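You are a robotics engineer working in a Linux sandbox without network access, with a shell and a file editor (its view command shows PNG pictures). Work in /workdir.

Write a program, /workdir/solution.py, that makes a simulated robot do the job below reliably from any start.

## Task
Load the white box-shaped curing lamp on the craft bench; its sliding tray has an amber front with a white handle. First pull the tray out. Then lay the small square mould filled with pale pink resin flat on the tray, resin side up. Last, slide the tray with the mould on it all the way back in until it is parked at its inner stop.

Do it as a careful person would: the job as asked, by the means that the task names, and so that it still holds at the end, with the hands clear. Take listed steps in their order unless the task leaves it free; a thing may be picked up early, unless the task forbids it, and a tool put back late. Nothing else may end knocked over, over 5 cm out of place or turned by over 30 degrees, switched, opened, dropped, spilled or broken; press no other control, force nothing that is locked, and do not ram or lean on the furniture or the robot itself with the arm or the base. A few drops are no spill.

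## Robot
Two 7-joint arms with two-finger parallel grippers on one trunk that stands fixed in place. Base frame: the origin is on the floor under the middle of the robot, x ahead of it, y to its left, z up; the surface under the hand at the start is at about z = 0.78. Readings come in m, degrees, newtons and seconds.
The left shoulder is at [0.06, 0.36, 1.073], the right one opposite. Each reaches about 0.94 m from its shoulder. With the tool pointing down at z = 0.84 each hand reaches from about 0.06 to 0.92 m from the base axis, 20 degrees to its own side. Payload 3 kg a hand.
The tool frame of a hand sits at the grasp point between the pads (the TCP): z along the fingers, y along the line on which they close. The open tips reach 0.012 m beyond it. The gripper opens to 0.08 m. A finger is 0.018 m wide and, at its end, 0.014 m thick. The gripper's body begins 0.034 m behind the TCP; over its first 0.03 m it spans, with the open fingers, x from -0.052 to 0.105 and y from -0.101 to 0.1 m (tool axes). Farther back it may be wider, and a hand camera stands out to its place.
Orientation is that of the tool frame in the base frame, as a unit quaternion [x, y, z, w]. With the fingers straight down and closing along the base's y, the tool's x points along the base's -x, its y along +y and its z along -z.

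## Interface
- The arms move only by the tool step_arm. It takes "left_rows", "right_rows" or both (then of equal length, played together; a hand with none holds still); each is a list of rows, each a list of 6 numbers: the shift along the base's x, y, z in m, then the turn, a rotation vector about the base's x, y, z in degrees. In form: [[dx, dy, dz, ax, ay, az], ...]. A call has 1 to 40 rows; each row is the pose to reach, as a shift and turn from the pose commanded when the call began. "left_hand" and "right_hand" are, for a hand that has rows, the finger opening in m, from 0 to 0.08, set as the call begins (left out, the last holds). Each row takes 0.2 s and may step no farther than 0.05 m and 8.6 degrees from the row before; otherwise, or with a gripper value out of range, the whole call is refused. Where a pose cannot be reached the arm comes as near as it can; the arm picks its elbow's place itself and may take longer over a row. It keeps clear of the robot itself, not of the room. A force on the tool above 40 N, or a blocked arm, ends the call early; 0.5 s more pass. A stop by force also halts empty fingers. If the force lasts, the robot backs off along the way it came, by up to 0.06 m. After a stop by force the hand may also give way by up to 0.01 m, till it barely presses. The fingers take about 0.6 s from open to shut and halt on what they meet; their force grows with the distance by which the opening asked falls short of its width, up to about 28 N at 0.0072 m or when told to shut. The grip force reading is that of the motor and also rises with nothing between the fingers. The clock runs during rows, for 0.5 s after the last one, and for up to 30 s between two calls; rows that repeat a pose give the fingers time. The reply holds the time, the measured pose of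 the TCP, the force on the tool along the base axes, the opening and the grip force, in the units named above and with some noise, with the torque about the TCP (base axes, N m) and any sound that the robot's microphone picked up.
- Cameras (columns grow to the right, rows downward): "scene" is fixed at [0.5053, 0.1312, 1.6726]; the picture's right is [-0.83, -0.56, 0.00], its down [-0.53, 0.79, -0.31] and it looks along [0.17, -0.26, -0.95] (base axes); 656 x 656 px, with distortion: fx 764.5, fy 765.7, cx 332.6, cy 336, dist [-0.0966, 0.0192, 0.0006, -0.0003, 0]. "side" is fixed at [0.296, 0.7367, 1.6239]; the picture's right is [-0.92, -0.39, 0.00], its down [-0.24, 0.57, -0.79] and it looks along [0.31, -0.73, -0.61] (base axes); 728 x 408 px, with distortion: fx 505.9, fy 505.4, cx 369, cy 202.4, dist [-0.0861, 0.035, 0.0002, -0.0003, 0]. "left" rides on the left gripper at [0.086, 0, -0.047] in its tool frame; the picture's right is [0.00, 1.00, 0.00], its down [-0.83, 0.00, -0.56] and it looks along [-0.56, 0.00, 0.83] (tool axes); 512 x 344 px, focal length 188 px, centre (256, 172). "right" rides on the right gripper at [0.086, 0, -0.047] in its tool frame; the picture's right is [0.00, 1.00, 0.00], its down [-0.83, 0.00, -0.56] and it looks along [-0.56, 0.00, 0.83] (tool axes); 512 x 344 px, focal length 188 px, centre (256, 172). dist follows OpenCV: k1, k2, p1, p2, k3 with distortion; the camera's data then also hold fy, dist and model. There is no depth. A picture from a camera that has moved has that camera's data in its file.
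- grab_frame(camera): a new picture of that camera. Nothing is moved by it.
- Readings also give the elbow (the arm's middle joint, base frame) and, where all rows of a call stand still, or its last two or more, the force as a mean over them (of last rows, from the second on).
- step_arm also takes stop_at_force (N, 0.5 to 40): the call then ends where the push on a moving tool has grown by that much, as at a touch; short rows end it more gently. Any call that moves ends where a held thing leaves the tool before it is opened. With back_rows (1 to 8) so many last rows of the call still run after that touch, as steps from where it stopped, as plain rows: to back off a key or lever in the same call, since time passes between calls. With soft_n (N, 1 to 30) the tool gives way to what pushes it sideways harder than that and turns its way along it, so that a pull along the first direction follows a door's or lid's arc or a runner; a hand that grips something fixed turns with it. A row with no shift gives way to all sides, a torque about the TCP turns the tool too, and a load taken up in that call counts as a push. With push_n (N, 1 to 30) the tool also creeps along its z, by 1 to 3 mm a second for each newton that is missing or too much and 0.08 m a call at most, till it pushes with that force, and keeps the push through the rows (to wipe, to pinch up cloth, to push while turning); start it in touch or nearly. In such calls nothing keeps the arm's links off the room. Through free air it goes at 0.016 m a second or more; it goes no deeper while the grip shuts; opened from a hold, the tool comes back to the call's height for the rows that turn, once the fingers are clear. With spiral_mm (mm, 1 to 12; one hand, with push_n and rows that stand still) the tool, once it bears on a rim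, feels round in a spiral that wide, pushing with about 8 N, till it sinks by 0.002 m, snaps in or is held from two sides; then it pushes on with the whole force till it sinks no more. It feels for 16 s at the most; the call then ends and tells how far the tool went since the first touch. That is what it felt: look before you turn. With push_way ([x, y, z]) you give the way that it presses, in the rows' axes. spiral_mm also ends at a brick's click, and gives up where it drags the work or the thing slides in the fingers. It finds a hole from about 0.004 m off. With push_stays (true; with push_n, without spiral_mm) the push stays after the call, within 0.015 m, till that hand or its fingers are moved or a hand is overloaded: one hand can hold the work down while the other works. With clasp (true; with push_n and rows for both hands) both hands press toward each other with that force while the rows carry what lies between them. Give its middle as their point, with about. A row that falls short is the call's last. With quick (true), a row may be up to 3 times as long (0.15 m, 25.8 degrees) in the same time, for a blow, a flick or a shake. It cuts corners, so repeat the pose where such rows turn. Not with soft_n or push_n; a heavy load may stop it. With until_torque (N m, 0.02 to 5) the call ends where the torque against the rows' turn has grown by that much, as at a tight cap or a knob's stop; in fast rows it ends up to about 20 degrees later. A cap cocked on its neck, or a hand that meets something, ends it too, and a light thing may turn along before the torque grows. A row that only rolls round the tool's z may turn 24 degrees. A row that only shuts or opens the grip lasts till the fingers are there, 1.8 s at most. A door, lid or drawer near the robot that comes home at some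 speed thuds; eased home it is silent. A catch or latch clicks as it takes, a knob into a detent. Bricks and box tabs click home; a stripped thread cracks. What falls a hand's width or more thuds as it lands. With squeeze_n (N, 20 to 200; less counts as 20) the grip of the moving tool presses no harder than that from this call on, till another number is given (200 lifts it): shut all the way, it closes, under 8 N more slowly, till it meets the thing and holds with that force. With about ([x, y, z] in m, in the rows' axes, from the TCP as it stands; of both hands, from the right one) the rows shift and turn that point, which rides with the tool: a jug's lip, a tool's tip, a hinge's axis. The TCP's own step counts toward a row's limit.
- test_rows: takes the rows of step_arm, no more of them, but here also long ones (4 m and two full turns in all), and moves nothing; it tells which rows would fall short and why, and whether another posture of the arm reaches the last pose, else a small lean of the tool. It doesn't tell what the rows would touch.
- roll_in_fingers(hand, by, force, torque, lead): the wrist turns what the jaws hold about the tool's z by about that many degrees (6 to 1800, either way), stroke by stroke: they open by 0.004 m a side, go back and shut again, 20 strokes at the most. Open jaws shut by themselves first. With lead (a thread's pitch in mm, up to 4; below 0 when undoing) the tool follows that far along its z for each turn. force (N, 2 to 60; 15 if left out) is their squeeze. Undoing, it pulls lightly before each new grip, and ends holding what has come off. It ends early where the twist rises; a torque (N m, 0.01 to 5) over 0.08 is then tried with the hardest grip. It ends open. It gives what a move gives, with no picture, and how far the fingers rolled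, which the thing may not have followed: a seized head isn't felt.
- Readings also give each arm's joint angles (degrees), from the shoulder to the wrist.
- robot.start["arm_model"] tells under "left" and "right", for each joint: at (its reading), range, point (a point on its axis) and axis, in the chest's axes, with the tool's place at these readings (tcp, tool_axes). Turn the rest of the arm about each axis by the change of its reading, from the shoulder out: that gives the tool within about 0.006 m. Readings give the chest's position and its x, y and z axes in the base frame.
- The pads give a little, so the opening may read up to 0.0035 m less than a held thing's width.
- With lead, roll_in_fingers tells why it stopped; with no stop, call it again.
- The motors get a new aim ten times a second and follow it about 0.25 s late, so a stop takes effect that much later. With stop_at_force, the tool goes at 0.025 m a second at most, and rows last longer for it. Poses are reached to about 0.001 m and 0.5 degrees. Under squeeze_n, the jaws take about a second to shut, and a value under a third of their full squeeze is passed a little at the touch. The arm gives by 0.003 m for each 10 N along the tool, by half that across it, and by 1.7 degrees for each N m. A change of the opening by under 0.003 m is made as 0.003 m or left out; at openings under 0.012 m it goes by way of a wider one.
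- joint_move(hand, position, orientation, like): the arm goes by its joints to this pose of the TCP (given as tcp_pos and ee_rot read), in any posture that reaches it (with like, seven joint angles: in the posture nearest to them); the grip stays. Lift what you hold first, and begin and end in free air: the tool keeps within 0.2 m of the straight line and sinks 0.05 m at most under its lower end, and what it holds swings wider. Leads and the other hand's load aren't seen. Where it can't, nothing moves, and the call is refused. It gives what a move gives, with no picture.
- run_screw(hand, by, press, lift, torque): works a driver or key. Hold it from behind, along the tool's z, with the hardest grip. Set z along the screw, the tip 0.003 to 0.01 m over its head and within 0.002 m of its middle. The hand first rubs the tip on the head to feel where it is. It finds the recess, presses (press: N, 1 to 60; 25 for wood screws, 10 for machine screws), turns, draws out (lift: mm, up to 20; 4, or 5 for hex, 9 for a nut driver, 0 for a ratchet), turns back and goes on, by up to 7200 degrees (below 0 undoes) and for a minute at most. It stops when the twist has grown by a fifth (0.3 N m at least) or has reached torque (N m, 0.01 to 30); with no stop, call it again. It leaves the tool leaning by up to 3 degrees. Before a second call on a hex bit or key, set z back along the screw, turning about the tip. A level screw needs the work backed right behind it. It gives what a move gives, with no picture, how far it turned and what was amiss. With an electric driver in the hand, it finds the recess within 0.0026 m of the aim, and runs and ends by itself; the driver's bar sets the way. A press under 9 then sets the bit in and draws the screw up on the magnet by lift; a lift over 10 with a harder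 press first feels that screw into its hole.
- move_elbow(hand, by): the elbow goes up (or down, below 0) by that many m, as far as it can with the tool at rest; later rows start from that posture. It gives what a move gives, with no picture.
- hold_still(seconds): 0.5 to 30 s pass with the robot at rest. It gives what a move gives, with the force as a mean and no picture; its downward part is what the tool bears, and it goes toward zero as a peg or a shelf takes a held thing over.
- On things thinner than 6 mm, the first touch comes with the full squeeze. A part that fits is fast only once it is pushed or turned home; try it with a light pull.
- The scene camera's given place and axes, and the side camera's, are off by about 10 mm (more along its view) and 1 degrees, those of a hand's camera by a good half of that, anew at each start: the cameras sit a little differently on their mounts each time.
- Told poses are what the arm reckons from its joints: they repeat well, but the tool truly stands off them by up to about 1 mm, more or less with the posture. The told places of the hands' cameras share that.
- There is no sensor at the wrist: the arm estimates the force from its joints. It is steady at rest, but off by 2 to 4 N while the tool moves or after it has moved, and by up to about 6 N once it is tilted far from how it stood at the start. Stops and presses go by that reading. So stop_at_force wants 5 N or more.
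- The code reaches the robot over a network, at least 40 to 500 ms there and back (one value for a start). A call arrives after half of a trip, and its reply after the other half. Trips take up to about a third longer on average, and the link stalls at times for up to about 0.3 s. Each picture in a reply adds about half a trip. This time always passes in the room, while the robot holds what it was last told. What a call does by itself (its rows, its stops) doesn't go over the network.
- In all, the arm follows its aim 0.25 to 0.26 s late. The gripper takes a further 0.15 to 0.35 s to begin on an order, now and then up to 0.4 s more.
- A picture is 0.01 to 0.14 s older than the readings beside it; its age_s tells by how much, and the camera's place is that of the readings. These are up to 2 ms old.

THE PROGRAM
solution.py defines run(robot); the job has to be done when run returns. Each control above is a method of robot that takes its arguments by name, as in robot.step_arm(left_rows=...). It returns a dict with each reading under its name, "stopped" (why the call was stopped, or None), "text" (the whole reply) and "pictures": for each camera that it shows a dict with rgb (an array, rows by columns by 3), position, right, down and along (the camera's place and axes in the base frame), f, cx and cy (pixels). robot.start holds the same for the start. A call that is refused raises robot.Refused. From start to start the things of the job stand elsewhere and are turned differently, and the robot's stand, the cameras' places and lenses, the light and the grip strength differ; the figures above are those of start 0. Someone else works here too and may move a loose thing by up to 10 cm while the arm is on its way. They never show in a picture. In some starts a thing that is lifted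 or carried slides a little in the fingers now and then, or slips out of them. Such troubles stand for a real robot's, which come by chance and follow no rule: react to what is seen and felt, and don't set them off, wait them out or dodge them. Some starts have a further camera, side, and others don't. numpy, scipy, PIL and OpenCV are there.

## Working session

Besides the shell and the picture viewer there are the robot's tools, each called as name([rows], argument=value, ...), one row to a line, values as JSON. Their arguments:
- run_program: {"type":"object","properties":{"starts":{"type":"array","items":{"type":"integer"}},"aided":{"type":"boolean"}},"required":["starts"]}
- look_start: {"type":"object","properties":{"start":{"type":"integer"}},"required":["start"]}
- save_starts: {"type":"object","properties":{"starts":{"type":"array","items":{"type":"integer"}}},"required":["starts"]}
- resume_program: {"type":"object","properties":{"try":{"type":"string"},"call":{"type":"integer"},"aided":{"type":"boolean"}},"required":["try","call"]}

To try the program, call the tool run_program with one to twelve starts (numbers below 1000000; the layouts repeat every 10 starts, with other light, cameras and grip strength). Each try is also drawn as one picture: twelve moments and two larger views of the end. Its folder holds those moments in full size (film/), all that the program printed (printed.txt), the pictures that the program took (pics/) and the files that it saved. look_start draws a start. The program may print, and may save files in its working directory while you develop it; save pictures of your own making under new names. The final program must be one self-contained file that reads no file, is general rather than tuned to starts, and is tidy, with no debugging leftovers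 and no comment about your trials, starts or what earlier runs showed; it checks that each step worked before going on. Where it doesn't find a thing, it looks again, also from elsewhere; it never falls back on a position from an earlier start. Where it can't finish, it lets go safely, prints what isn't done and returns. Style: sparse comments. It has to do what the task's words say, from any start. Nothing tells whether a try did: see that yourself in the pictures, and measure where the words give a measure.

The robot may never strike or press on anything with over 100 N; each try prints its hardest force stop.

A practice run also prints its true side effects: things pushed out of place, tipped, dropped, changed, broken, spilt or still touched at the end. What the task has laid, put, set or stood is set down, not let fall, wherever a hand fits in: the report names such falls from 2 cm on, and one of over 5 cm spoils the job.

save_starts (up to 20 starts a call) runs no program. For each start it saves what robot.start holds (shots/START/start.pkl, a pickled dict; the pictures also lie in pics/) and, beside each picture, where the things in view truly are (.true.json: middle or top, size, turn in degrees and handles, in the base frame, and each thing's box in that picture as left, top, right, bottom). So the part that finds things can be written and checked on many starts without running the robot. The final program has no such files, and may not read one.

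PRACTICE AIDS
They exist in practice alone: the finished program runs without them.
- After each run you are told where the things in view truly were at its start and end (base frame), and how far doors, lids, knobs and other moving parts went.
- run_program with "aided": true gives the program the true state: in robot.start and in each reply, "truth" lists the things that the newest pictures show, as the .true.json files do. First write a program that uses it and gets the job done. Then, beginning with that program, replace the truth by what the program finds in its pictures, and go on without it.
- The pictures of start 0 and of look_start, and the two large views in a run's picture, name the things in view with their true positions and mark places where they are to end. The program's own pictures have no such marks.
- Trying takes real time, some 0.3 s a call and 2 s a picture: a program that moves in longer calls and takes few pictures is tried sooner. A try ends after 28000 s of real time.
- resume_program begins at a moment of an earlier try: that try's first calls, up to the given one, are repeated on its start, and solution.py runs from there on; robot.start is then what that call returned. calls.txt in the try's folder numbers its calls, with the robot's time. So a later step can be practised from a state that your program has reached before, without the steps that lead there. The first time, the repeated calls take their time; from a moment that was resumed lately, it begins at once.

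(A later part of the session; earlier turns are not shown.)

View /workdir/runs/035_start3/film.png

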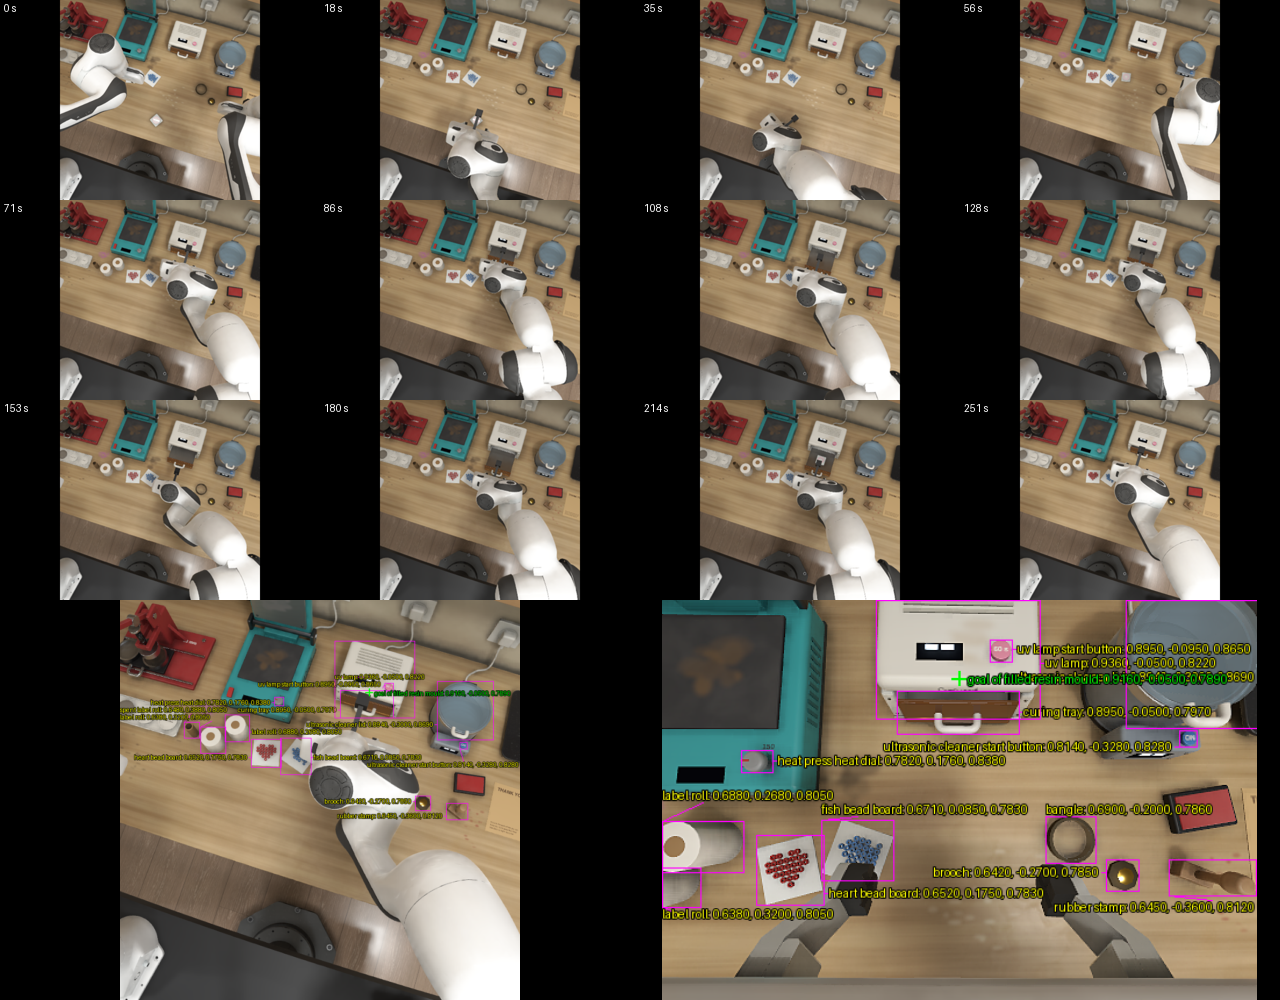

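run_program(starts=[40,41,42,43,44,45,46,47,48,49])

```text
start 40: the program ran to its end; ended at 114 s after 84 calls; force stops 0; side effects: none; picture: runs/036_start40/film.png
truly, at the start (base frame, m): curing tray middle [0.944, -0.05, 0.797], slid to 0.0 (shut 0.0, open 0.115); filled resin mould middle [0.625, -0.04, 0.785], turned -98.0 degrees; label roll middle [0.688, 0.32, 0.805], turned -90.0 degrees; heart bead board middle [0.702, 0.175, 0.783], turned -76.0 degrees; label roll middle [0.738, 0.268, 0.805], turned -90.0 degrees; spent label roll middle [0.698, 0.388, 0.805], turned -90.0 degrees; rubber stamp middle [0.695, -0.36, 0.812], turned -112.0 degrees; brooch middle [0.692, -0.27, 0.785], turned -90.0 degrees; fish bead board middle [0.722, 0.075, 0.783], turned -109.0 degrees; heat press heat dial middle [0.832, 0.176, 0.838], turned to 0.0 degrees (shut 0.0, open 180.0); bangle middle [0.74, -0.2, 0.786], turned -90.0 degrees; heat press switch middle [0.824, 0.315, 0.83], turned to -0.0 degrees (shut 0.0, open 20.0); pin back middle [0.71, 0.475, 0.786], turned -90.0 degrees; ink pad middle [0.78, -0.38, 0.787], turned -81.0 degrees; order card middle [0.74, -0.5, 0.78], turned -90.0 degrees; pin back middle [0.71, 0.545, 0.786], turned -90.0 degrees
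truly, at the end (base frame, m): curing tray middle [0.949, -0.055, 0.797], slid to -0.0 (shut 0.0, open 0.115); filled resin mould middle [0.956, -0.02, 0.794], turned -92.0 degrees; fish bead board middle [0.722, 0.075, 0.783], turned -109.0 degrees; bangle middle [0.74, -0.2, 0.786], turned -90.0 degrees; uv lamp start button middle [0.948, -0.1, 0.865], slid to -0.0 (shut 0.0, open 0.002); heat press heat dial middle [0.832, 0.176, 0.838], turned to 0.0 degrees (shut 0.0, open 180.0); heart bead board middle [0.702, 0.175, 0.783], turned -76.0 degrees; brooch middle [0.692, -0.27, 0.785], turned -90.0 degrees; uv lamp middle [0.99, -0.056, 0.822], turned -92.0 degrees; ultrasonic cleaner start button middle [0.864, -0.328, 0.828], slid to -0.0 (shut 0.0, open 0.002); ultrasonic cleaner lid middle [0.944, -0.3, 0.869], turned to -0.0 degrees (shut 0.0, open 100.0); label roll middle [0.738, 0.268, 0.805], turned -90.0 degrees; rubber stamp middle [0.695, -0.36, 0.812], turned -112.0 degrees; ultrasonic cleaner middle [0.94, -0.3, 0.823], turned -90.0 degrees; spent label roll middle [0.698, 0.388, 0.805], turned -90.0 degrees; label roll middle [0.688, 0.32, 0.805], turned -90.0 degrees
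truly, parts that move: curing tray slides from 0 (shut) to 115 (open) mm: 0 at the start, 0 to 111.8 on the way, -0 at the end; heat press heat dial turns from 0 (shut) to 180 (open) degrees: 0 at the start, 0 to 0 on the way, 0 at the end; heat press switch turns from 0 (shut) to 20 (open) degrees: -0 at the start, -0 to -0 on the way, -0 at the end; press lever turns from 0 (shut) to 32 (open) degrees: -0 at the start, -0 to -0 on the way, -0 at the end; ultrasonic cleaner start button slides from 0 (shut) to 2 (open) mm: -0 at the start, -0 to -0 on the way, -0 at the end; ultrasonic cleaner lid turns from 0 (shut) to 100 (open) degrees: -0 at the start, -0 to -0 on the way, -0 at the end; uv lamp start button slides from 0 (shut) to 2 (open) mm: -0 at the start, -0 to -0 on the way, -0 at the end
Done.

start 41: the program ran to its end; ended at 159 s after 114 calls; force stops 0; side effects: none; picture: runs/036_start41/film.png
truly, at the start (base frame, m): curing tray middle [0.894, -0.1, 0.797], slid to 0.0 (shut 0.0, open 0.115); filled resin mould middle [0.574, -0.22, 0.785], turned -136.0 degrees; rubber stamp middle [0.645, -0.41, 0.812], turned -112.0 degrees; brooch middle [0.642, -0.32, 0.785], turned -90.0 degrees; bangle middle [0.69, -0.25, 0.786], turned -90.0 degrees; heart bead board middle [0.652, 0.125, 0.783], turned -76.0 degrees; fish bead board middle [0.672, 0.025, 0.783], turned -109.0 degrees; ink pad middle [0.73, -0.43, 0.787], turned -81.0 degrees; label roll middle [0.638, 0.27, 0.805], turned -90.0 degrees; label roll middle [0.688, 0.218, 0.805], turned -90.0 degrees; ultrasonic cleaner start button middle [0.814, -0.378, 0.828], slid to -0.0 (shut 0.0, open 0.002); order card middle [0.69, -0.55, 0.78], turned -90.0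 degrees; heat press heat dial middle [0.782, 0.126, 0.838], turned to 0.0 degrees (shut 0.0, open 180.0); spent label roll middle [0.648, 0.338, 0.805], turned -90.0 degrees; ultrasonic cleaner lid middle [0.894, -0.35, 0.869], turned to -0.0 degrees (shut 0.0, open 100.0); calculator clear key middle [0.639, -0.667, 0.798], slid to -0.0 (shut 0.0, open 0.002)
truly, at the end (base frame, m): curing tray middle [0.895, -0.1, 0.797], slid to 0.0 (shut 0.0, open 0.115); filled resin mould middle [0.929, -0.101, 0.794], turned -91.0 degrees; fish bead board middle [0.672, 0.025, 0.783], turned -109.0 degrees; uv lamp start button middle [0.896, -0.145, 0.865], slid to -0.0 (shut 0.0, open 0.002); bangle middle [0.69, -0.25, 0.786], turned -90.0 degrees; heat press heat dial middle [0.782, 0.126, 0.838], turned to 0.0 degrees (shut 0.0, open 180.0); heart bead board middle [0.652, 0.125, 0.783], turned -76.0 degrees; uv lamp middle [0.937, -0.101, 0.822], turned -91.0 degrees; brooch middle [0.642, -0.32, 0.785], turned -90.0 degrees; ultrasonic cleaner start button middle [0.814, -0.378, 0.828], slid to -0.0 (shut 0.0, open 0.002); ultrasonic cleaner lid middle [0.894, -0.35, 0.869], turned to -0.0 degrees (shut 0.0, open 100.0); spent label roll middle [0.648, 0.338, 0.805], turned -90.0 degrees; label roll middle [0.688, 0.218, 0.805], turned -90.0 degrees; press lever middle [0.783, 0.53, 0.996], turned to -0.0 degrees (shut 0.0, open 32.0); rubber stamp middle [0.645, -0.41, 0.812], turned -112.0 degrees; pin back middle [0.66, 0.425, 0.786], turned -90.0 degrees
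truly, parts that move: curing tray slides from 0 (shut) to 115 (open) mm: 0 at the start, 0 to 111.5 on the way, 0 at the end; ultrasonic cleaner start button slides from 0 (shut) to 2 (open) mm: -0 at the start, -0 to -0 on the way, -0 at the end; heat press heat dial turns from 0 (shut) to 180 (open) degrees: 0 at the start, 0 to 0 on the way, 0 at the end; ultrasonic cleaner lid turns from 0 (shut) to 100 (open) degrees: -0 at the start, -0 to -0 on the way, -0 at the end; calculator clear key slides from 0 (shut) to 2 (open) mm: -0 at the start, -0 to -0 on the way, -0 at the end; press lever turns from 0 (shut) to 32 (open) degrees: -0 at the start, -0 to -0 on the way, -0 at the end; uv lamp start button slides from 0 (shut) to 2 (open) mm: -0 at the start, -0 to -0 on the way, -0 at the end
Setback: stopped in row 6 (right hand): the held thing left the tool; the commanded pose is now the measured one
Done.

start 42: the program ran to its end; ended at 134 s after 97 calls; force stops 0; side effects: none; picture: runs/036_start42/film.png
truly, at the start (base frame, m): curing tray middle [0.894, 0.0, 0.797], slid to 0.0 (shut 0.0, open 0.115); filled resin mould middle [0.58, -0.082, 0.785], turned -47.0 degrees; brooch middle [0.642, -0.22, 0.785], turned -90.0 degrees; heart bead board middle [0.652, 0.225, 0.783], turned -76.0 degrees; rubber stamp middle [0.645, -0.31, 0.812], turned -112.0 degrees; label roll middle [0.688, 0.318, 0.805], turned -90.0 degrees; heat press heat dial middle [0.782, 0.226, 0.838], turned to 0.0 degrees (shut 0.0, open 180.0); fish bead board middle [0.672, 0.125, 0.783], turned -109.0 degrees; label roll middle [0.638, 0.37, 0.805], turned -90.0 degrees; bangle middle [0.69, -0.15, 0.786], turned -90.0 degrees; heat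 press switch middle [0.774, 0.365, 0.83], turned to -0.0 degrees (shut 0.0, open 20.0); spent label roll middle [0.648, 0.438, 0.805], turned -90.0 degrees; ink pad middle [0.73, -0.33, 0.787], turned -81.0 degrees; ultrasonic cleaner start button middle [0.814, -0.278, 0.828], slid to -0.0 (shut 0.0, open 0.002); order card middle [0.69, -0.45, 0.78], turned -90.0 degrees; ultrasonic cleaner lid middle [0.894, -0.25, 0.869], turned to -0.0 degrees (shut 0.0, open 100.0)
truly, at the end (base frame, m): curing tray middle [0.894, 0.0, 0.797], slid to 0.0 (shut 0.0, open 0.115); filled resin mould middle [0.927, -0.001, 0.794], turned -1.0 degrees; curing tray bed top [0.915, 0.0, 0.789], turned -91.0 degrees; fish bead board middle [0.672, 0.125, 0.783], turned -109.0 degrees; uv lamp start button middle [0.894, -0.045, 0.865], slid to -0.0 (shut 0.0, open 0.002); bangle middle [0.69, -0.15, 0.786], turned -90.0 degrees; heat press heat dial middle [0.782, 0.226, 0.838], turned to 0.0 degrees (shut 0.0, open 180.0); uv lamp middle [0.935, 0.0, 0.822], turned -91.0 degrees; heart bead board middle [0.652, 0.225, 0.783], turned -76.0 degrees; brooch middle [0.642, -0.22, 0.785], turned -90.0 degrees; label roll middle [0.638, 0.37, 0.805], turned -90.0 degrees; spent label roll middle [0.648, 0.438, 0.805], turned -90.0 degrees; ultrasonic cleaner start button middle [0.814, -0.278, 0.828], slid to -0.0 (shut 0.0, open 0.002); ultrasonic cleaner lid middle [0.894, -0.25, 0.869], turned to -0.0 degrees (shut 0.0, open 100.0); label roll middle [0.688, 0.318, 0.805], turned -90.0 degrees; rubber stamp middle [0.645, -0.31, 0.812], turned -112.0 degrees
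truly, parts that move: curing tray slides from 0 (shut) to 115 (open) mm: 0 at the start, 0 to 111.8 on the way, 0 at the end; heat press heat dial turns from 0 (shut) to 180 (open) degrees: 0 at the start, 0 to 0 on the way, 0 at the end; heat press switch turns from 0 (shut) to 20 (open) degrees: -0 at the start, -0 to -0 on the way, -0 at the end; ultrasonic cleaner start button slides from 0 (shut) to 2 (open) mm: -0 at the start, -0 to -0 on the way, -0 at the end; ultrasonic cleaner lid turns from 0 (shut) to 100 (open) degrees: -0 at the start, -0 to -0 on the way, -0 at the end; press lever turns from 0 (shut) to 32 (open) degrees: -0 at the start, -0 to -0 on the way, -0 at the end; calculator clear key slides from 0 (shut) to 2 (open) mm: -0 at the start, -0 to -0 on the way, -0 at the end; uv lamp start button slides from 0 (shut) to 2 (open) mm: -0 at the start, -0 to -0 on the way, -0 at the end
Setback: the mould is not where it was
Done.

start 43: the program ran to its end; ended at 131 s after 84 calls; force stops 0; side effects: none; picture: runs/036_start43/film.png
truly, at the start (base frame, m): curing tray middle [0.894, -0.05, 0.797], slid to 0.0 (shut 0.0, open 0.115); filled resin mould middle [0.46, -0.019, 0.785], turned 148.0 degrees; heart bead board middle [0.652, 0.175, 0.783], turned -76.0 degrees; fish bead board middle [0.672, 0.075, 0.783], turned -109.0 degrees; label roll middle [0.688, 0.268, 0.805], turned -90.0 degrees; label roll middle [0.638, 0.32, 0.805], turned -90.0 degrees; brooch middle [0.642, -0.27, 0.785], turned -90.0 degrees; rubber stamp middle [0.645, -0.36, 0.812], turned -112.0 degrees; heat press heat dial middle [0.782, 0.176, 0.838], turned to 0.0 degrees (shut 0.0, open 180.0); bangle middle [0.69, -0.2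, 0.786], turned -90.0 degrees; spent label roll middle [0.648, 0.388, 0.805], turned -90.0 degrees; heat press switch middle [0.774, 0.315, 0.83], turned to -0.0 degrees (shut 0.0, open 20.0); ink pad middle [0.73, -0.38, 0.787], turned -81.0 degrees; ultrasonic cleaner start button middle [0.814, -0.328, 0.828], slid to -0.0 (shut 0.0, open 0.002); pin back middle [0.66, 0.475, 0.786], turned -90.0 degrees; heat press middle [0.883, 0.24, 0.821], turned -90.0 degrees
truly, at the end (base frame, m): curing tray middle [0.895, -0.052, 0.797], slid to 0.0 (shut 0.0, open 0.115); filled resin mould middle [0.93, -0.052, 0.794], turned 179.0 degrees; fish bead board middle [0.672, 0.075, 0.783], turned -109.0 degrees; uv lamp start button middle [0.895, -0.097, 0.865], slid to -0.0 (shut 0.0, open 0.002); bangle middle [0.69, -0.2, 0.786], turned -90.0 degrees; heat press heat dial middle [0.782, 0.176, 0.838], turned to 0.0 degrees (shut 0.0, open 180.0); heart bead board middle [0.652, 0.175, 0.783], turned -76.0 degrees; uv lamp middle [0.936, -0.053, 0.822], turned -91.0 degrees; brooch middle [0.642, -0.27, 0.785], turned -90.0 degrees; spent label roll middle [0.648, 0.388, 0.805], turned -90.0 degrees; ultrasonic cleaner start button middle [0.814, -0.328, 0.828], slid to -0.0 (shut 0.0, open 0.002); ultrasonic cleaner lid middle [0.894, -0.3, 0.869], turned to -0.0 degrees (shut 0.0, open 100.0); label roll middle [0.638, 0.32, 0.805], turned -90.0 degrees; label roll middle [0.688, 0.268, 0.805], turned -90.0 degrees; rubber stamp middle [0.645, -0.36, 0.812], turned -112.0 degrees; pin back middle [0.66, 0.475, 0.786], turned -90.0 degrees
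truly, parts that move: curing tray slides from 0 (shut) to 115 (open) mm: 0 at the start, 0 to 112.6 on the way, 0 at the end; heat press heat dial turns from 0 (shut) to 180 (open) degrees: 0 at the start, 0 to 0 on the way, 0 at the end; heat press switch turns from 0 (shut) to 20 (open) degrees: -0 at the start, -0 to -0 on the way, -0 at the end; ultrasonic cleaner start button slides from 0 (shut) to 2 (open) mm: -0 at the start, -0 to -0 on the way, -0 at the end; press lever turns from 0 (shut) to 32 (open) degrees: -0 at the start, -0 to -0 on the way, -0 at the end; ultrasonic cleaner lid turns from 0 (shut) to 100 (open) degrees: -0 at the start, -0 to -0 on the way, -0 at the end; uv lamp start button slides from 0 (shut) to 2 (open) mm: -0 at the start, -0 to -0 on the way, -0 at the end
Done.

start 44: the program ran to its end; ended at 114 s after 82 calls; force stops 0; side effects: none; picture: runs/036_start44/film.png
truly, at the start (base frame, m): curing tray middle [0.894, -0.05, 0.797], slid to 0.0 (shut 0.0, open 0.115); filled resin mould middle [0.463, -0.143, 0.785], turned -78.0 degrees; heart bead board middle [0.652, 0.175, 0.783], turned -76.0 degrees; label roll middle [0.688, 0.268, 0.805], turned -90.0 degrees; label roll middle [0.638, 0.32, 0.805], turned -90.0 degrees; heat press heat dial middle [0.782, 0.176, 0.838], turned to 0.0 degrees (shut 0.0, open 180.0); fish bead board middle [0.672, 0.075, 0.783], turned -109.0 degrees; heat press switch middle [0.774, 0.315, 0.83], turned to -0.0 degrees (shut 0.0, open 20.0); spent label roll middle [0.648, 0.388, 0.805], turned -90.0 degrees; brooch middle [0.642, -0.27, 0.785], turned -90.0 degrees; rubber stamp middle [0.645, -0.36, 0.812], turned -112.0 degrees; bangle middle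 [0.69, -0.2, 0.786], turned -90.0 degrees; heat press middle [0.883, 0.24, 0.821], turned -90.0 degrees; pin back middle [0.66, 0.475, 0.786], turned -90.0 degrees; ink pad middle [0.73, -0.38, 0.787], turned -81.0 degrees; ultrasonic cleaner start button middle [0.814, -0.328, 0.828], slid to -0.0 (shut 0.0, open 0.002)
truly, at the end (base frame, m): curing tray middle [0.895, -0.05, 0.797], slid to 0.0 (shut 0.0, open 0.115); filled resin mould middle [0.928, -0.051, 0.794], turned -91.0 degrees; fish bead board middle [0.672, 0.075, 0.783], turned -109.0 degrees; uv lamp start button middle [0.895, -0.095, 0.865], slid to -0.0 (shut 0.0, open 0.002); bangle middle [0.69, -0.2, 0.786], turned -90.0 degrees; heat press heat dial middle [0.782, 0.176, 0.838], turned to 0.0 degrees (shut 0.0, open 180.0); uv lamp middle [0.936, -0.051, 0.822], turned -90.0 degrees; brooch middle [0.642, -0.27, 0.785], turned -90.0 degrees; heart bead board middle [0.652, 0.175, 0.783], turned -76.0 degrees; spent label roll middle [0.648, 0.388, 0.805], turned -90.0 degrees; ultrasonic cleaner start button middle [0.814, -0.328, 0.828], slid to -0.0 (shut 0.0, open 0.002); ultrasonic cleaner lid middle [0.894, -0.3, 0.869], turned to -0.0 degrees (shut 0.0, open 100.0); label roll middle [0.638, 0.32, 0.805], turned -90.0 degrees; rubber stamp middle [0.645, -0.36, 0.812], turned -112.0 degrees; label roll middle [0.688, 0.268, 0.805], turned -90.0 degrees; ultrasonic cleaner middle [0.89, -0.3, 0.823], turned -90.0 degrees
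truly, parts that move: curing tray slides from 0 (shut) to 115 (open) mm: 0 at the start, 0 to 113.1 on the way, 0 at the end; heat press heat dial turns from 0 (shut) to 180 (open) degrees: 0 at the start, 0 to 0 on the way, 0 at the end; heat press switch turns from 0 (shut) to 20 (open) degrees: -0 at the start, -0 to -0 on the way, -0 at the end; ultrasonic cleaner start button slides from 0 (shut) to 2 (open) mm: -0 at the start, -0 to -0 on the way, -0 at the end; press lever turns from 0 (shut) to 32 (open) degrees: -0 at the start, -0 to -0 on the way, -0 at the end; ultrasonic cleaner lid turns from 0 (shut) to 100 (open) degrees: -0 at the start, -0 to -0 on the way, -0 at the end; uv lamp start button slides from 0 (shut) to 2 (open) mm: -0 at the start, -0 to -0 on the way, -0 at the end
Done.

start 45: the program ran to its end; ended at 132 s after 81 calls; force stops 0; side effects: none; picture: runs/036_start45/film.png
truly, at the start (base frame, m): curing tray middle [0.894, -0.05, 0.797], slid to 0.0 (shut 0.0, open 0.115); filled resin mould middle [0.605, -0.101, 0.785], turned 58.0 degrees; rubber stamp middle [0.645, -0.36, 0.812], turned -112.0 degrees; brooch middle [0.642, -0.27, 0.785], turned -90.0 degrees; ink pad middle [0.73, -0.38, 0.787], turned -81.0 degrees; order card middle [0.69, -0.5, 0.78], turned -90.0 degrees; heart bead board middle [0.652, 0.175, 0.783], turned -76.0 degrees; bangle middle [0.69, -0.2, 0.786], turned -90.0 degrees; label roll middle [0.638, 0.32, 0.805], turned -90.0 degrees; label roll middle [0.688, 0.268, 0.805], turned -90.0 degrees; ultrasonic cleaner start button middle [0.814, -0.328, 0.828], slid to -0.0 (shut 0.0, open 0.002); fish bead board middle [0.672, 0.075, 0.783], turned -109.0 degrees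; heat press heat dial middle [0.782, 0.176, 0.838], turned to 0.0 degrees (shut 0.0, open 180.0); spent label roll middle [0.648, 0.388, 0.805], turned -90.0 degrees; calculator clear key middle [0.639, -0.617, 0.798], slid to -0.0 (shut 0.0, open 0.002); calculator one key middle [0.666, -0.617, 0.798], slid to -0.0 (shut 0.0, open 0.002)
truly, at the end (base frame, m): curing tray middle [0.896, -0.05, 0.797], slid to 0.0 (shut 0.0, open 0.115); filled resin mould middle [0.931, -0.05, 0.794], turned 90.0 degrees; fish bead board middle [0.672, 0.075, 0.783], turned -109.0 degrees; uv lamp start button middle [0.897, -0.095, 0.865], slid to -0.0 (shut 0.0, open 0.002); bangle middle [0.69, -0.2, 0.786], turned -90.0 degrees; heat press heat dial middle [0.782, 0.176, 0.838], turned to 0.0 degrees (shut 0.0, open 180.0); uv lamp middle [0.937, -0.051, 0.822], turned -91.0 degrees; heart bead board middle [0.652, 0.175, 0.783], turned -76.0 degrees; brooch middle [0.642, -0.27, 0.785], turned -90.0 degrees; spent label roll middle [0.648, 0.388, 0.805], turned -90.0 degrees; ultrasonic cleaner start button middle [0.814, -0.328, 0.828], slid to -0.0 (shut 0.0, open 0.002); ultrasonic cleaner lid middle [0.894, -0.3, 0.869], turned to -0.0 degrees (shut 0.0, open 100.0); label roll middle [0.638, 0.32, 0.805], turned -90.0 degrees; label roll middle [0.688, 0.268, 0.805], turned -90.0 degrees; rubber stamp middle [0.645, -0.36, 0.812], turned -112.0 degrees; ultrasonic cleaner middle [0.89, -0.3, 0.823], turned -90.0 degrees
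truly, parts that move: curing tray slides from 0 (shut) to 115 (open) mm: 0 at the start, 0 to 113.5 on the way, 0 at the end; ultrasonic cleaner start button slides from 0 (shut) to 2 (open) mm: -0 at the start, -0 to -0 on the way, -0 at the end; heat press heat dial turns from 0 (shut) to 180 (open) degrees: 0 at the start, 0 to 0 on the way, 0 at the end; calculator clear key slides from 0 (shut) to 2 (open) mm: -0 at the start, -0 to -0 on the way, -0 at the end; calculator one key slides from 0 (shut) to 2 (open) mm: -0 at the start, -0 to -0 on the way, -0 at the end; calculator four key slides from 0 (shut) to 2 (open) mm: -0 at the start, -0 to -0 on the way, -0 at the end; calculator zero key slides from 0 (shut) to 2 (open) mm: -0 at the start, -0 to -0 on the way, -0 at the end; calculator seven key slides from 0 (shut) to 2 (open) mm: -0 at the start, -0 to -0 on the way, -0 at the end
Done.

start 46: the program ran to its end; ended at 115 s after 80 calls; force stops 0; side effects: none; picture: runs/036_start46/film.png
truly, at the start (base frame, m): curing tray middle [0.894, -0.1, 0.797], slid to 0.0 (shut 0.0, open 0.115); filled resin mould middle [0.565, -0.213, 0.785], turned 93.0 degrees; curing tray bed top [0.915, -0.1, 0.789], turned -90.0 degrees; heart bead board middle [0.652, 0.125, 0.783], turned -76.0 degrees; fish bead board middle [0.672, 0.025, 0.783], turned -109.0 degrees; rubber stamp middle [0.645, -0.41, 0.812], turned -112.0 degrees; brooch middle [0.642, -0.32, 0.785], turned -90.0 degrees; label roll middle [0.688, 0.218, 0.805], turned -90.0 degrees; label roll middle [0.638, 0.27, 0.805], turned -90.0 degrees; bangle middle [0.69, -0.25, 0.786], turned -90.0 degrees; ultrasonic cleaner start button middle [0.814,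 -0.378, 0.828], slid to -0.0 (shut 0.0, open 0.002); ink pad middle [0.73, -0.43, 0.787], turned -81.0 degrees; heat press heat dial middle [0.782, 0.126, 0.838], turned to 0.0 degrees (shut 0.0, open 180.0); ultrasonic cleaner lid middle [0.894, -0.35, 0.869], turned to -0.0 degrees (shut 0.0, open 100.0); spent label roll middle [0.648, 0.338, 0.805], turned -90.0 degrees; order card middle [0.69, -0.55, 0.78], turned -90.0 degrees
truly, at the end (base frame, m): curing tray middle [0.894, -0.1, 0.797], slid to 0.0 (shut 0.0, open 0.115); filled resin mould middle [0.928, -0.1, 0.794], turned 89.0 degrees; curing tray bed top [0.915, -0.1, 0.789], turned -91.0 degrees; fish bead board middle [0.672, 0.025, 0.783], turned -109.0 degrees; uv lamp start button middle [0.895, -0.145, 0.865], slid to -0.0 (shut 0.0, open 0.002); bangle middle [0.69, -0.25, 0.786], turned -90.0 degrees; heat press heat dial middle [0.782, 0.126, 0.838], turned to 0.0 degrees (shut 0.0, open 180.0); heart bead board middle [0.652, 0.125, 0.783], turned -76.0 degrees; uv lamp middle [0.935, -0.1, 0.822], turned -91.0 degrees; brooch middle [0.642, -0.32, 0.785], turned -90.0 degrees; ultrasonic cleaner start button middle [0.814, -0.378, 0.828], slid to -0.0 (shut 0.0, open 0.002); spent label roll middle [0.648, 0.338, 0.805], turned -90.0 degrees; ultrasonic cleaner lid middle [0.894, -0.35, 0.869], turned to -0.0 degrees (shut 0.0, open 100.0); press lever middle [0.783, 0.53, 0.996], turned to -0.0 degrees (shut 0.0, open 32.0); label roll middle [0.688, 0.218, 0.805], turned -90.0 degrees; pin back middle [0.66, 0.425, 0.786], turned -90.0 degrees
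truly, parts that move: curing tray slides from 0 (shut) to 115 (open) mm: 0 at the start, 0 to 114.1 on the way, 0 at the end; ultrasonic cleaner start button slides from 0 (shut) to 2 (open) mm: -0 at the start, -0 to -0 on the way, -0 at the end; heat press heat dial turns from 0 (shut) to 180 (open) degrees: 0 at the start, 0 to 0 on the way, 0 at the end; ultrasonic cleaner lid turns from 0 (shut) to 100 (open) degrees: -0 at the start, -0 to -0 on the way, -0 at the end; press lever turns from 0 (shut) to 32 (open) degrees: -0 at the start, -0 to -0 on the way, -0 at the end; uv lamp start button slides from 0 (shut) to 2 (open) mm: -0 at the start, -0 to -0 on the way, -0 at the end
Done.

start 47: the program ran to its end; ended at 144 s after 110 calls; force stops 0; side effects: none; picture: runs/036_start47/film.png
truly, at the start (base frame, m): curing tray middle [0.894, -0.1, 0.797], slid to 0.0 (shut 0.0, open 0.115); filled resin mould middle [0.465, -0.121, 0.785], turned -124.0 degrees; label roll middle [0.638, 0.27, 0.805], turned -90.0 degrees; label roll middle [0.688, 0.218, 0.805], turned -90.0 degrees; heart bead board middle [0.652, 0.125, 0.783], turned -76.0 degrees; spent label roll middle [0.648, 0.338, 0.805], turned -90.0 degrees; heat press switch middle [0.774, 0.265, 0.83], turned to -0.0 degrees (shut 0.0, open 20.0); heat press heat dial middle [0.782, 0.126, 0.838], turned to 0.0 degrees (shut 0.0, open 180.0); rubber stamp middle [0.645, -0.41, 0.812], turned -112.0 degrees; brooch middle [0.642, -0.32, 0.785], turned -90.0 degrees; fish bead board middle [0.672, 0.025, 0.783], turned -109.0 degrees; bangle middle [0.69, -0.25, 0.786], turned -90.0 degrees; pin back middle [0.66, 0.425, 0.786], turned -90.0 degrees; heat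 press middle [0.883, 0.19, 0.821], turned -90.0 degrees; ink pad middle [0.73, -0.43, 0.787], turned -81.0 degrees; order card middle [0.69, -0.55, 0.78], turned -90.0 degrees
truly, at the end (base frame, m): curing tray middle [0.894, -0.101, 0.797], slid to 0.0 (shut 0.0, open 0.115); filled resin mould middle [0.929, -0.102, 0.794], turned -91.0 degrees; fish bead board middle [0.672, 0.025, 0.783], turned -109.0 degrees; uv lamp start button middle [0.895, -0.146, 0.865], slid to -0.0 (shut 0.0, open 0.002); bangle middle [0.69, -0.25, 0.786], turned -90.0 degrees; heat press heat dial middle [0.782, 0.126, 0.838], turned to 0.0 degrees (shut 0.0, open 180.0); heart bead board middle [0.652, 0.125, 0.783], turned -76.0 degrees; brooch middle [0.642, -0.32, 0.785], turned -90.0 degrees; uv lamp middle [0.935, -0.102, 0.822], turned -91.0 degrees; ultrasonic cleaner start button middle [0.814, -0.378, 0.828], slid to -0.0 (shut 0.0, open 0.002); ultrasonic cleaner lid middle [0.894, -0.35, 0.869], turned to -0.0 degrees (shut 0.0, open 100.0); spent label roll middle [0.648, 0.338, 0.805], turned -90.0 degrees; press lever middle [0.783, 0.53, 0.996], turned to -0.0 degrees (shut 0.0, open 32.0); label roll middle [0.688, 0.218, 0.805], turned -90.0 degrees; pin back middle [0.66, 0.425, 0.786], turned -90.0 degrees; rubber stamp middle [0.645, -0.41, 0.812], turned -112.0 degrees
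truly, parts that move: curing tray slides from 0 (shut) to 115 (open) mm: 0 at the start, 0 to 114.7 on the way, 0 at the end; heat press switch turns from 0 (shut) to 20 (open) degrees: -0 at the start, -0 to -0 on the way, -0 at the end; heat press heat dial turns from 0 (shut) to 180 (open) degrees: 0 at the start, 0 to 0 on the way, 0 at the end; press lever turns from 0 (shut) to 32 (open) degrees: -0 at the start, -0 to -0 on the way, -0 at the end; ultrasonic cleaner start button slides from 0 (shut) to 2 (open) mm: -0 at the start, -0 to -0 on the way, -0 at the end; calculator clear key slides from 0 (shut) to 2 (open) mm: -0 at the start, -0 to -0 on the way, -0 at the end; ultrasonic cleaner lid turns from 0 (shut) to 100 (open) degrees: -0 at the start, -0 to -0 on the way, -0 at the end; uv lamp start button slides from 0 (shut) to 2 (open) mm: -0 at the start, -0 to -0 on the way, -0 at the end
Setback: stopped in row 5 (right hand): the held thing left the tool; the commanded pose is now the measured one
Done.

start 48: the program ran to its end; ended at 102 s after 78 calls; force stops 0; side effects: none; picture: runs/036_start48/film.png
truly, at the start (base frame, m): curing tray middle [0.944, -0.05, 0.797], slid to 0.0 (shut 0.0, open 0.115); filled resin mould middle [0.554, -0.043, 0.785], turned -21.0 degrees; label roll middle [0.688, 0.32, 0.805], turned -90.0 degrees; heart bead board middle [0.702, 0.175, 0.783], turned -76.0 degrees; rubber stamp middle [0.695, -0.36, 0.812], turned -112.0 degrees; label roll middle [0.738, 0.268, 0.805], turned -90.0 degrees; brooch middle [0.692, -0.27, 0.785], turned -90.0 degrees; spent label roll middle [0.698, 0.388, 0.805], turned -90.0 degrees; bangle middle [0.74, -0.2, 0.786], turned -90.0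 degrees; fish bead board middle [0.722, 0.075, 0.783], turned -109.0 degrees; ink pad middle [0.78, -0.38, 0.787], turned -81.0 degrees; ultrasonic cleaner start button middle [0.864, -0.328, 0.828], slid to -0.0 (shut 0.0, open 0.002); heat press heat dial middle [0.832, 0.176, 0.838], turned to 0.0 degrees (shut 0.0, open 180.0); heat press switch middle [0.824, 0.315, 0.83], turned to -0.0 degrees (shut 0.0, open 20.0); ultrasonic cleaner lid middle [0.944, -0.3, 0.869], turned to -0.0 degrees (shut 0.0, open 100.0); order card middle [0.74, -0.5, 0.78], turned -90.0 degrees
truly, at the end (base frame, m): curing tray middle [0.945, -0.05, 0.797], slid to -0.0 (shut 0.0, open 0.115); filled resin mould middle [0.98, -0.053, 0.794], turned -1.0 degrees; fish bead board middle [0.722, 0.075, 0.783], turned -109.0 degrees; uv lamp start button middle [0.946, -0.095, 0.865], slid to -0.0 (shut 0.0, open 0.002); bangle middle [0.74, -0.2, 0.786], turned -90.0 degrees; heat press heat dial middle [0.832, 0.176, 0.838], turned to 0.0 degrees (shut 0.0, open 180.0); brooch middle [0.692, -0.27, 0.785], turned -90.0 degrees; uv lamp middle [0.986, -0.051, 0.822], turned -91.0 degrees; heart bead board middle [0.702, 0.175, 0.783], turned -76.0 degrees; ultrasonic cleaner start button middle [0.864, -0.328, 0.828], slid to -0.0 (shut 0.0, open 0.002); ultrasonic cleaner lid middle [0.944, -0.3, 0.869], turned to -0.0 degrees (shut 0.0, open 100.0); rubber stamp middle [0.695, -0.36, 0.812], turned -112.0 degrees; label roll middle [0.738, 0.268, 0.805], turned -90.0 degrees; ultrasonic cleaner middle [0.94, -0.3, 0.823], turned -90.0 degrees; spent label roll middle [0.698, 0.388, 0.805], turned -90.0 degrees; label roll middle [0.688, 0.32, 0.805], turned -90.0 degrees
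truly, parts that move: curing tray slides from 0 (shut) to 115 (open) mm: 0 at the start, 0 to 113.7 on the way, -0 at the end; ultrasonic cleaner start button slides from 0 (shut) to 2 (open) mm: -0 at the start, -0 to -0 on the way, -0 at the end; heat press heat dial turns from 0 (shut) to 180 (open) degrees: 0 at the start, 0 to 0 on the way, 0 at the end; heat press switch turns from 0 (shut) to 20 (open) degrees: -0 at the start, -0 to -0 on the way, -0 at the end; ultrasonic cleaner lid turns from 0 (shut) to 100 (open) degrees: -0 at the start, -0 to -0 on the way, -0 at the end; uv lamp start button slides from 0 (shut) to 2 (open) mm: -0 at the start, -0 to -0 on the way, -0 at the end
Done.

start 49: the program ran to its end; ended at 103 s after 80 calls; force stops 0; side effects: none; picture: runs/036_start49/film.png
truly, at the start (base frame, m): curing tray middle [0.894, 0.0, 0.797], slid to 0.0 (shut 0.0, open 0.115); filled resin mould middle [0.545, -0.102, 0.785], turned 113.0 degrees; rubber stamp middle [0.645, -0.31, 0.812], turned -112.0 degrees; ink pad middle [0.73, -0.33, 0.787], turned -81.0 degrees; brooch middle [0.642, -0.22, 0.785], turned -90.0 degrees; order card middle [0.69, -0.45, 0.78], turned -90.0 degrees; ultrasonic cleaner start button middle [0.814, -0.278, 0.828], slid to -0.0 (shut 0.0, open 0.002); label roll middle [0.638, 0.37, 0.805], turned -90.0 degrees; heart bead board middle [0.652, 0.225, 0.783], turned -76.0 degrees; bangle middle [0.69, -0.15, 0.786], turned -90.0 degrees; label roll middle [0.688, 0.318, 0.805], turned -90.0 degrees; calculator clear key middle [0.639, -0.567, 0.798], slid to -0.0 (shut 0.0, open 0.002); calculator one key middle [0.666, -0.567, 0.798], slid to -0.0 (shut 0.0, open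 0.002); calculator four key middle [0.693, -0.567, 0.798], slid to -0.0 (shut 0.0, open 0.002); ultrasonic cleaner lid middle [0.894, -0.25, 0.869], turned to -0.0 degrees (shut 0.0, open 100.0); calculator seven key middle [0.72, -0.567, 0.798], slid to -0.0 (shut 0.0, open 0.002)
truly, at the end (base frame, m): curing tray middle [0.895, 0.0, 0.797], slid to 0.0 (shut 0.0, open 0.115); filled resin mould middle [0.929, -0.001, 0.794], turned 89.0 degrees; fish bead board middle [0.672, 0.125, 0.783], turned -109.0 degrees; uv lamp start button middle [0.896, -0.045, 0.865], slid to -0.0 (shut 0.0, open 0.002); bangle middle [0.69, -0.15, 0.786], turned -90.0 degrees; heat press heat dial middle [0.782, 0.226, 0.838], turned to 0.0 degrees (shut 0.0, open 180.0); heart bead board middle [0.652, 0.225, 0.783], turned -76.0 degrees; uv lamp middle [0.937, 0.0, 0.822], turned -91.0 degrees; brooch middle [0.642, -0.22, 0.785], turned -90.0 degrees; label roll middle [0.638, 0.37, 0.805], turned -90.0 degrees; spent label roll middle [0.648, 0.438, 0.805], turned -90.0 degrees; ultrasonic cleaner start button middle [0.814, -0.278, 0.828], slid to -0.0 (shut 0.0, open 0.002); ultrasonic cleaner lid middle [0.894, -0.25, 0.869], turned to -0.0 degrees (shut 0.0, open 100.0); label roll middle [0.688, 0.318, 0.805], turned -90.0 degrees; rubber stamp middle [0.645, -0.31, 0.812], turned -112.0 degrees; ultrasonic cleaner middle [0.89, -0.25, 0.823], turned -90.0 degrees
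truly, parts that move: curing tray slides from 0 (shut) to 115 (open) mm: 0 at the start, 0 to 114.2 on the way, 0 at the end; ultrasonic cleaner start button slides from 0 (shut) to 2 (open) mm: -0 at the start, -0 to -0 on the way, -0 at the end; calculator clear key slides from 0 (shut) to 2 (open) mm: -0 at the start, -0 to -0 on the way, -0 at the end; calculator one key slides from 0 (shut) to 2 (open) mm: -0 at the start, -0 to -0 on the way, -0 at the end; calculator four key slides from 0 (shut) to 2 (open) mm: -0 at the start, -0 to -0 on the way, -0 at the end; ultrasonic cleaner lid turns from 0 (shut) to 100 (open) degrees: -0 at the start, -0 to -0 on the way, -0 at the end; calculator seven key slides from 0 (shut) to 2 (open) mm: -0 at the start, -0 to -0 on the way, -0 at the end; calculator zero key slides from 0 (shut) to 2 (open) mm: -0 at the start, -0 to -0 on the way, -0 at the end
Done.
```

View /workdir/runs/036_start40/film.png

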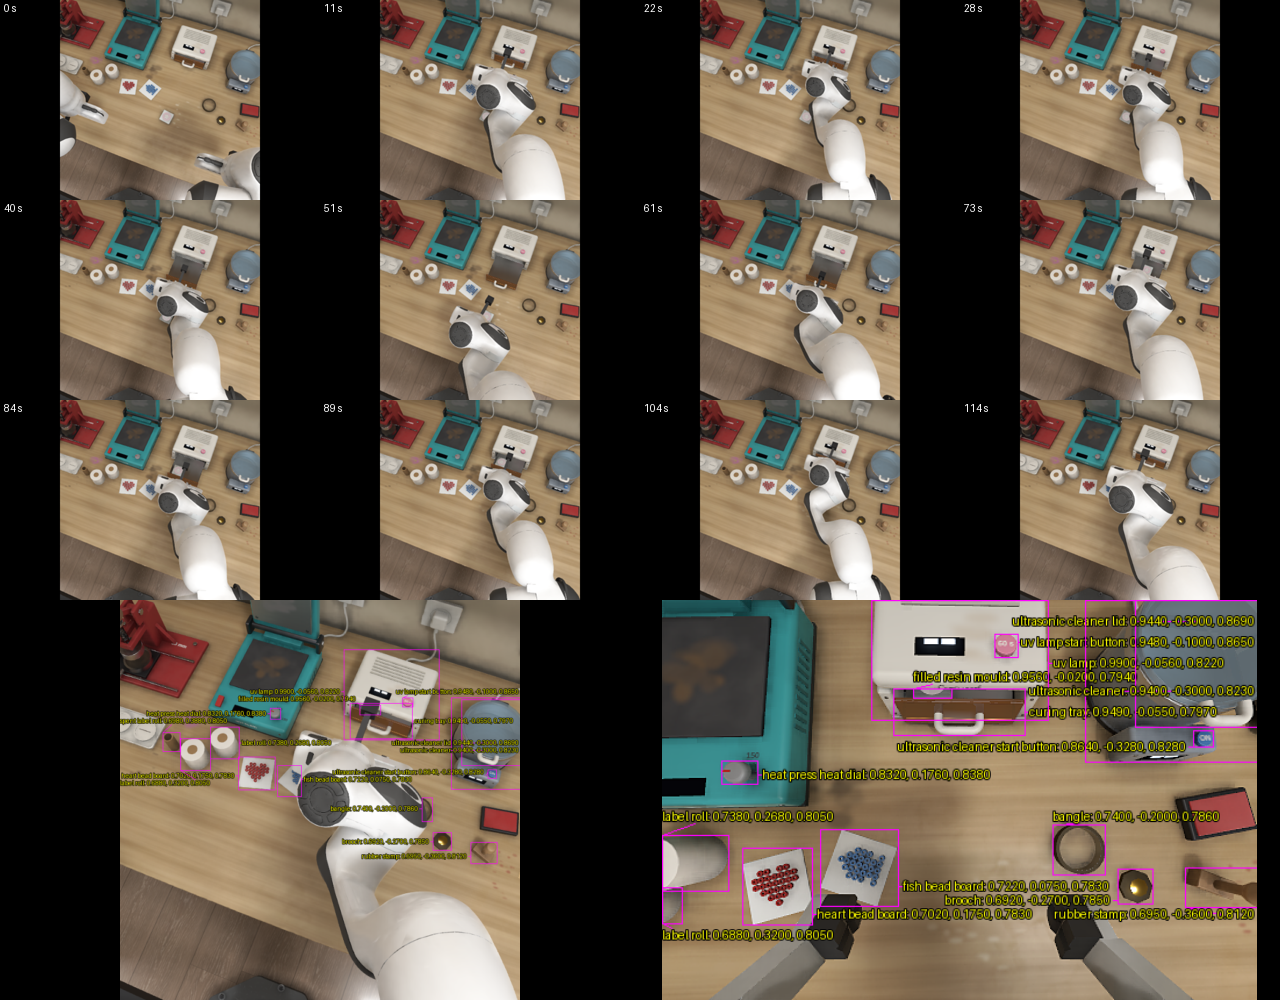

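```bash
cd /workdir/runs && ls 036_start40/pics | grep png | tr '\n' ' '; echo; ls 036_start41/pics | grep png | tr '\n' ' '; echo; ls 036_start47/pics | grep png | tr '\n' ' '; echo; cat 036_start40/calls.txt | awk '{printf "%s:%s:%s ", $1,$2,substr($4,1,4)}'
```

```text
000_left.png 000_right.png 000_scene.png 000_side.png 007_right.png 009_right.png 017_right.png 019_right.png 022_right.png 024_right.png 027_right.png 029_right.png 031_right.png 037_right.png 040_right.png 044_right.png 052_right.png 054_right.png 062_right.png 071_right.png 073_right.png 081_right.png 083_right.png 086_right.png 088_right.png 091_right.png 093_right.png 099_right.png 
000_left.png 000_right.png 000_scene.png 000_side.png 007_right.png 009_right.png 017_right.png 019_right.png 022_right.png 024_right.png 027_right.png 029_right.png 032_right.png 034_right.png 040_right.png 042_right.png 047_right.png 055_right.png 057_right.png 071_right.png 073_right.png 076_right.png 078_right.png 083_right.png 090_right.png 092_right.png 100_right.png 109_right.png 111_right.png 116_right.png 118_right.png 121_right.png 123_right.png 125_right.png 128_right.png 134_right.png 
000_left.png 000_right.png 000_scene.png 000_side.png 007_right.png 009_right.png 014_right.png 017_right.png 019_right.png 022_right.png 024_right.png 027_right.png 029_right.png 035_right.png 038_right.png 042_right.png 050_right.png 052_right.png 060_right.png 067_right.png 069_right.png 072_right.png 074_right.png 078_right.png 086_right.png 088_right.png 103_right.png 105_right.png 111_right.png 114_right.png 116_right.png 118_right.png 121_right.png 123_right.png 129_right.png 
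1:2.2:step 2:5.6:step 3:9.1:step 4:11.4:step 5:11.5:grab 6:13.3:step 7:13.4:grab 8:15.4:step 9:16.2:step 10:17.2:step 11:19.2:step 12:22.3:step 13:22.4:grab 14:24.9:step 15:25.1:grab 16:27.6:step 17:27.7:grab 18:30.3:step 19:30.4:grab 20:32.9:step 21:33.1:grab 22:35.0:step 23:35.1:grab 24:37.7:step 25:37.8:grab 26:40.0:step 27:41.2:step 28:42.2:step 29:43.3:step 30:43.4:grab 31:45.0:step 32:45.2:grab 33:46.7:step 34:46.8:test 35:48.5:step 36:48.6:grab 37:49.0:test 38:49.1:test 39:49.2:test 40:49.4:test 41:49.5:test 42:50.8:step 43:50.9:grab 44:52.0:step 45:52.2:grab 46:53.7:step 47:55.9:step 48:58.4:step 49:59.6:step 50:61.3:step 51:61.4:grab 52:64.5:step 53:67.1:step 54:69.1:step 55:70.6:step 56:71.5:step 57:73.2:step 58:73.4:grab 59:75.0:step 60:75.1:grab 61:76.9:step 62:77.8:step 63:78.6:step 64:80.6:step 65:83.7:step 66:83.8:grab 67:86.6:step 68:86.7:grab 69:89.5:step 70:89.6:grab 71:92.3:step 72:92.5:grab 73:94.6:step 74:94.8:grab 75:97.1:step 76:97.2:grab 77:104.3:step 78:107.1:step 79:108.3:step 80:109.2:step 81:109.3:grab 82:111.0:step 83:112.3:step 84:113.7:step 
```

```bash
cd /workdir/runs && python3 - <<'E'
from PIL import Image
def sheet(items,out):
    im=Image.new('RGB',(512*3,344*((len(items)+2)//3)))
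    for i,(d,n) in enumerate(items): im.paste(Image.open(f'036_start{d}/pics/{n:03d}_right.png'),(512*(i%3),344*(i//3)))
    im.save(out)
sheet([(40,62),(40,71),(40,73),(40,81),(40,83),(40,99),(41,71),(41,73),(41,111),(47,67),(47,69),(47,105)],'/tmp/s.png')
E
```

```text
(no output)
```

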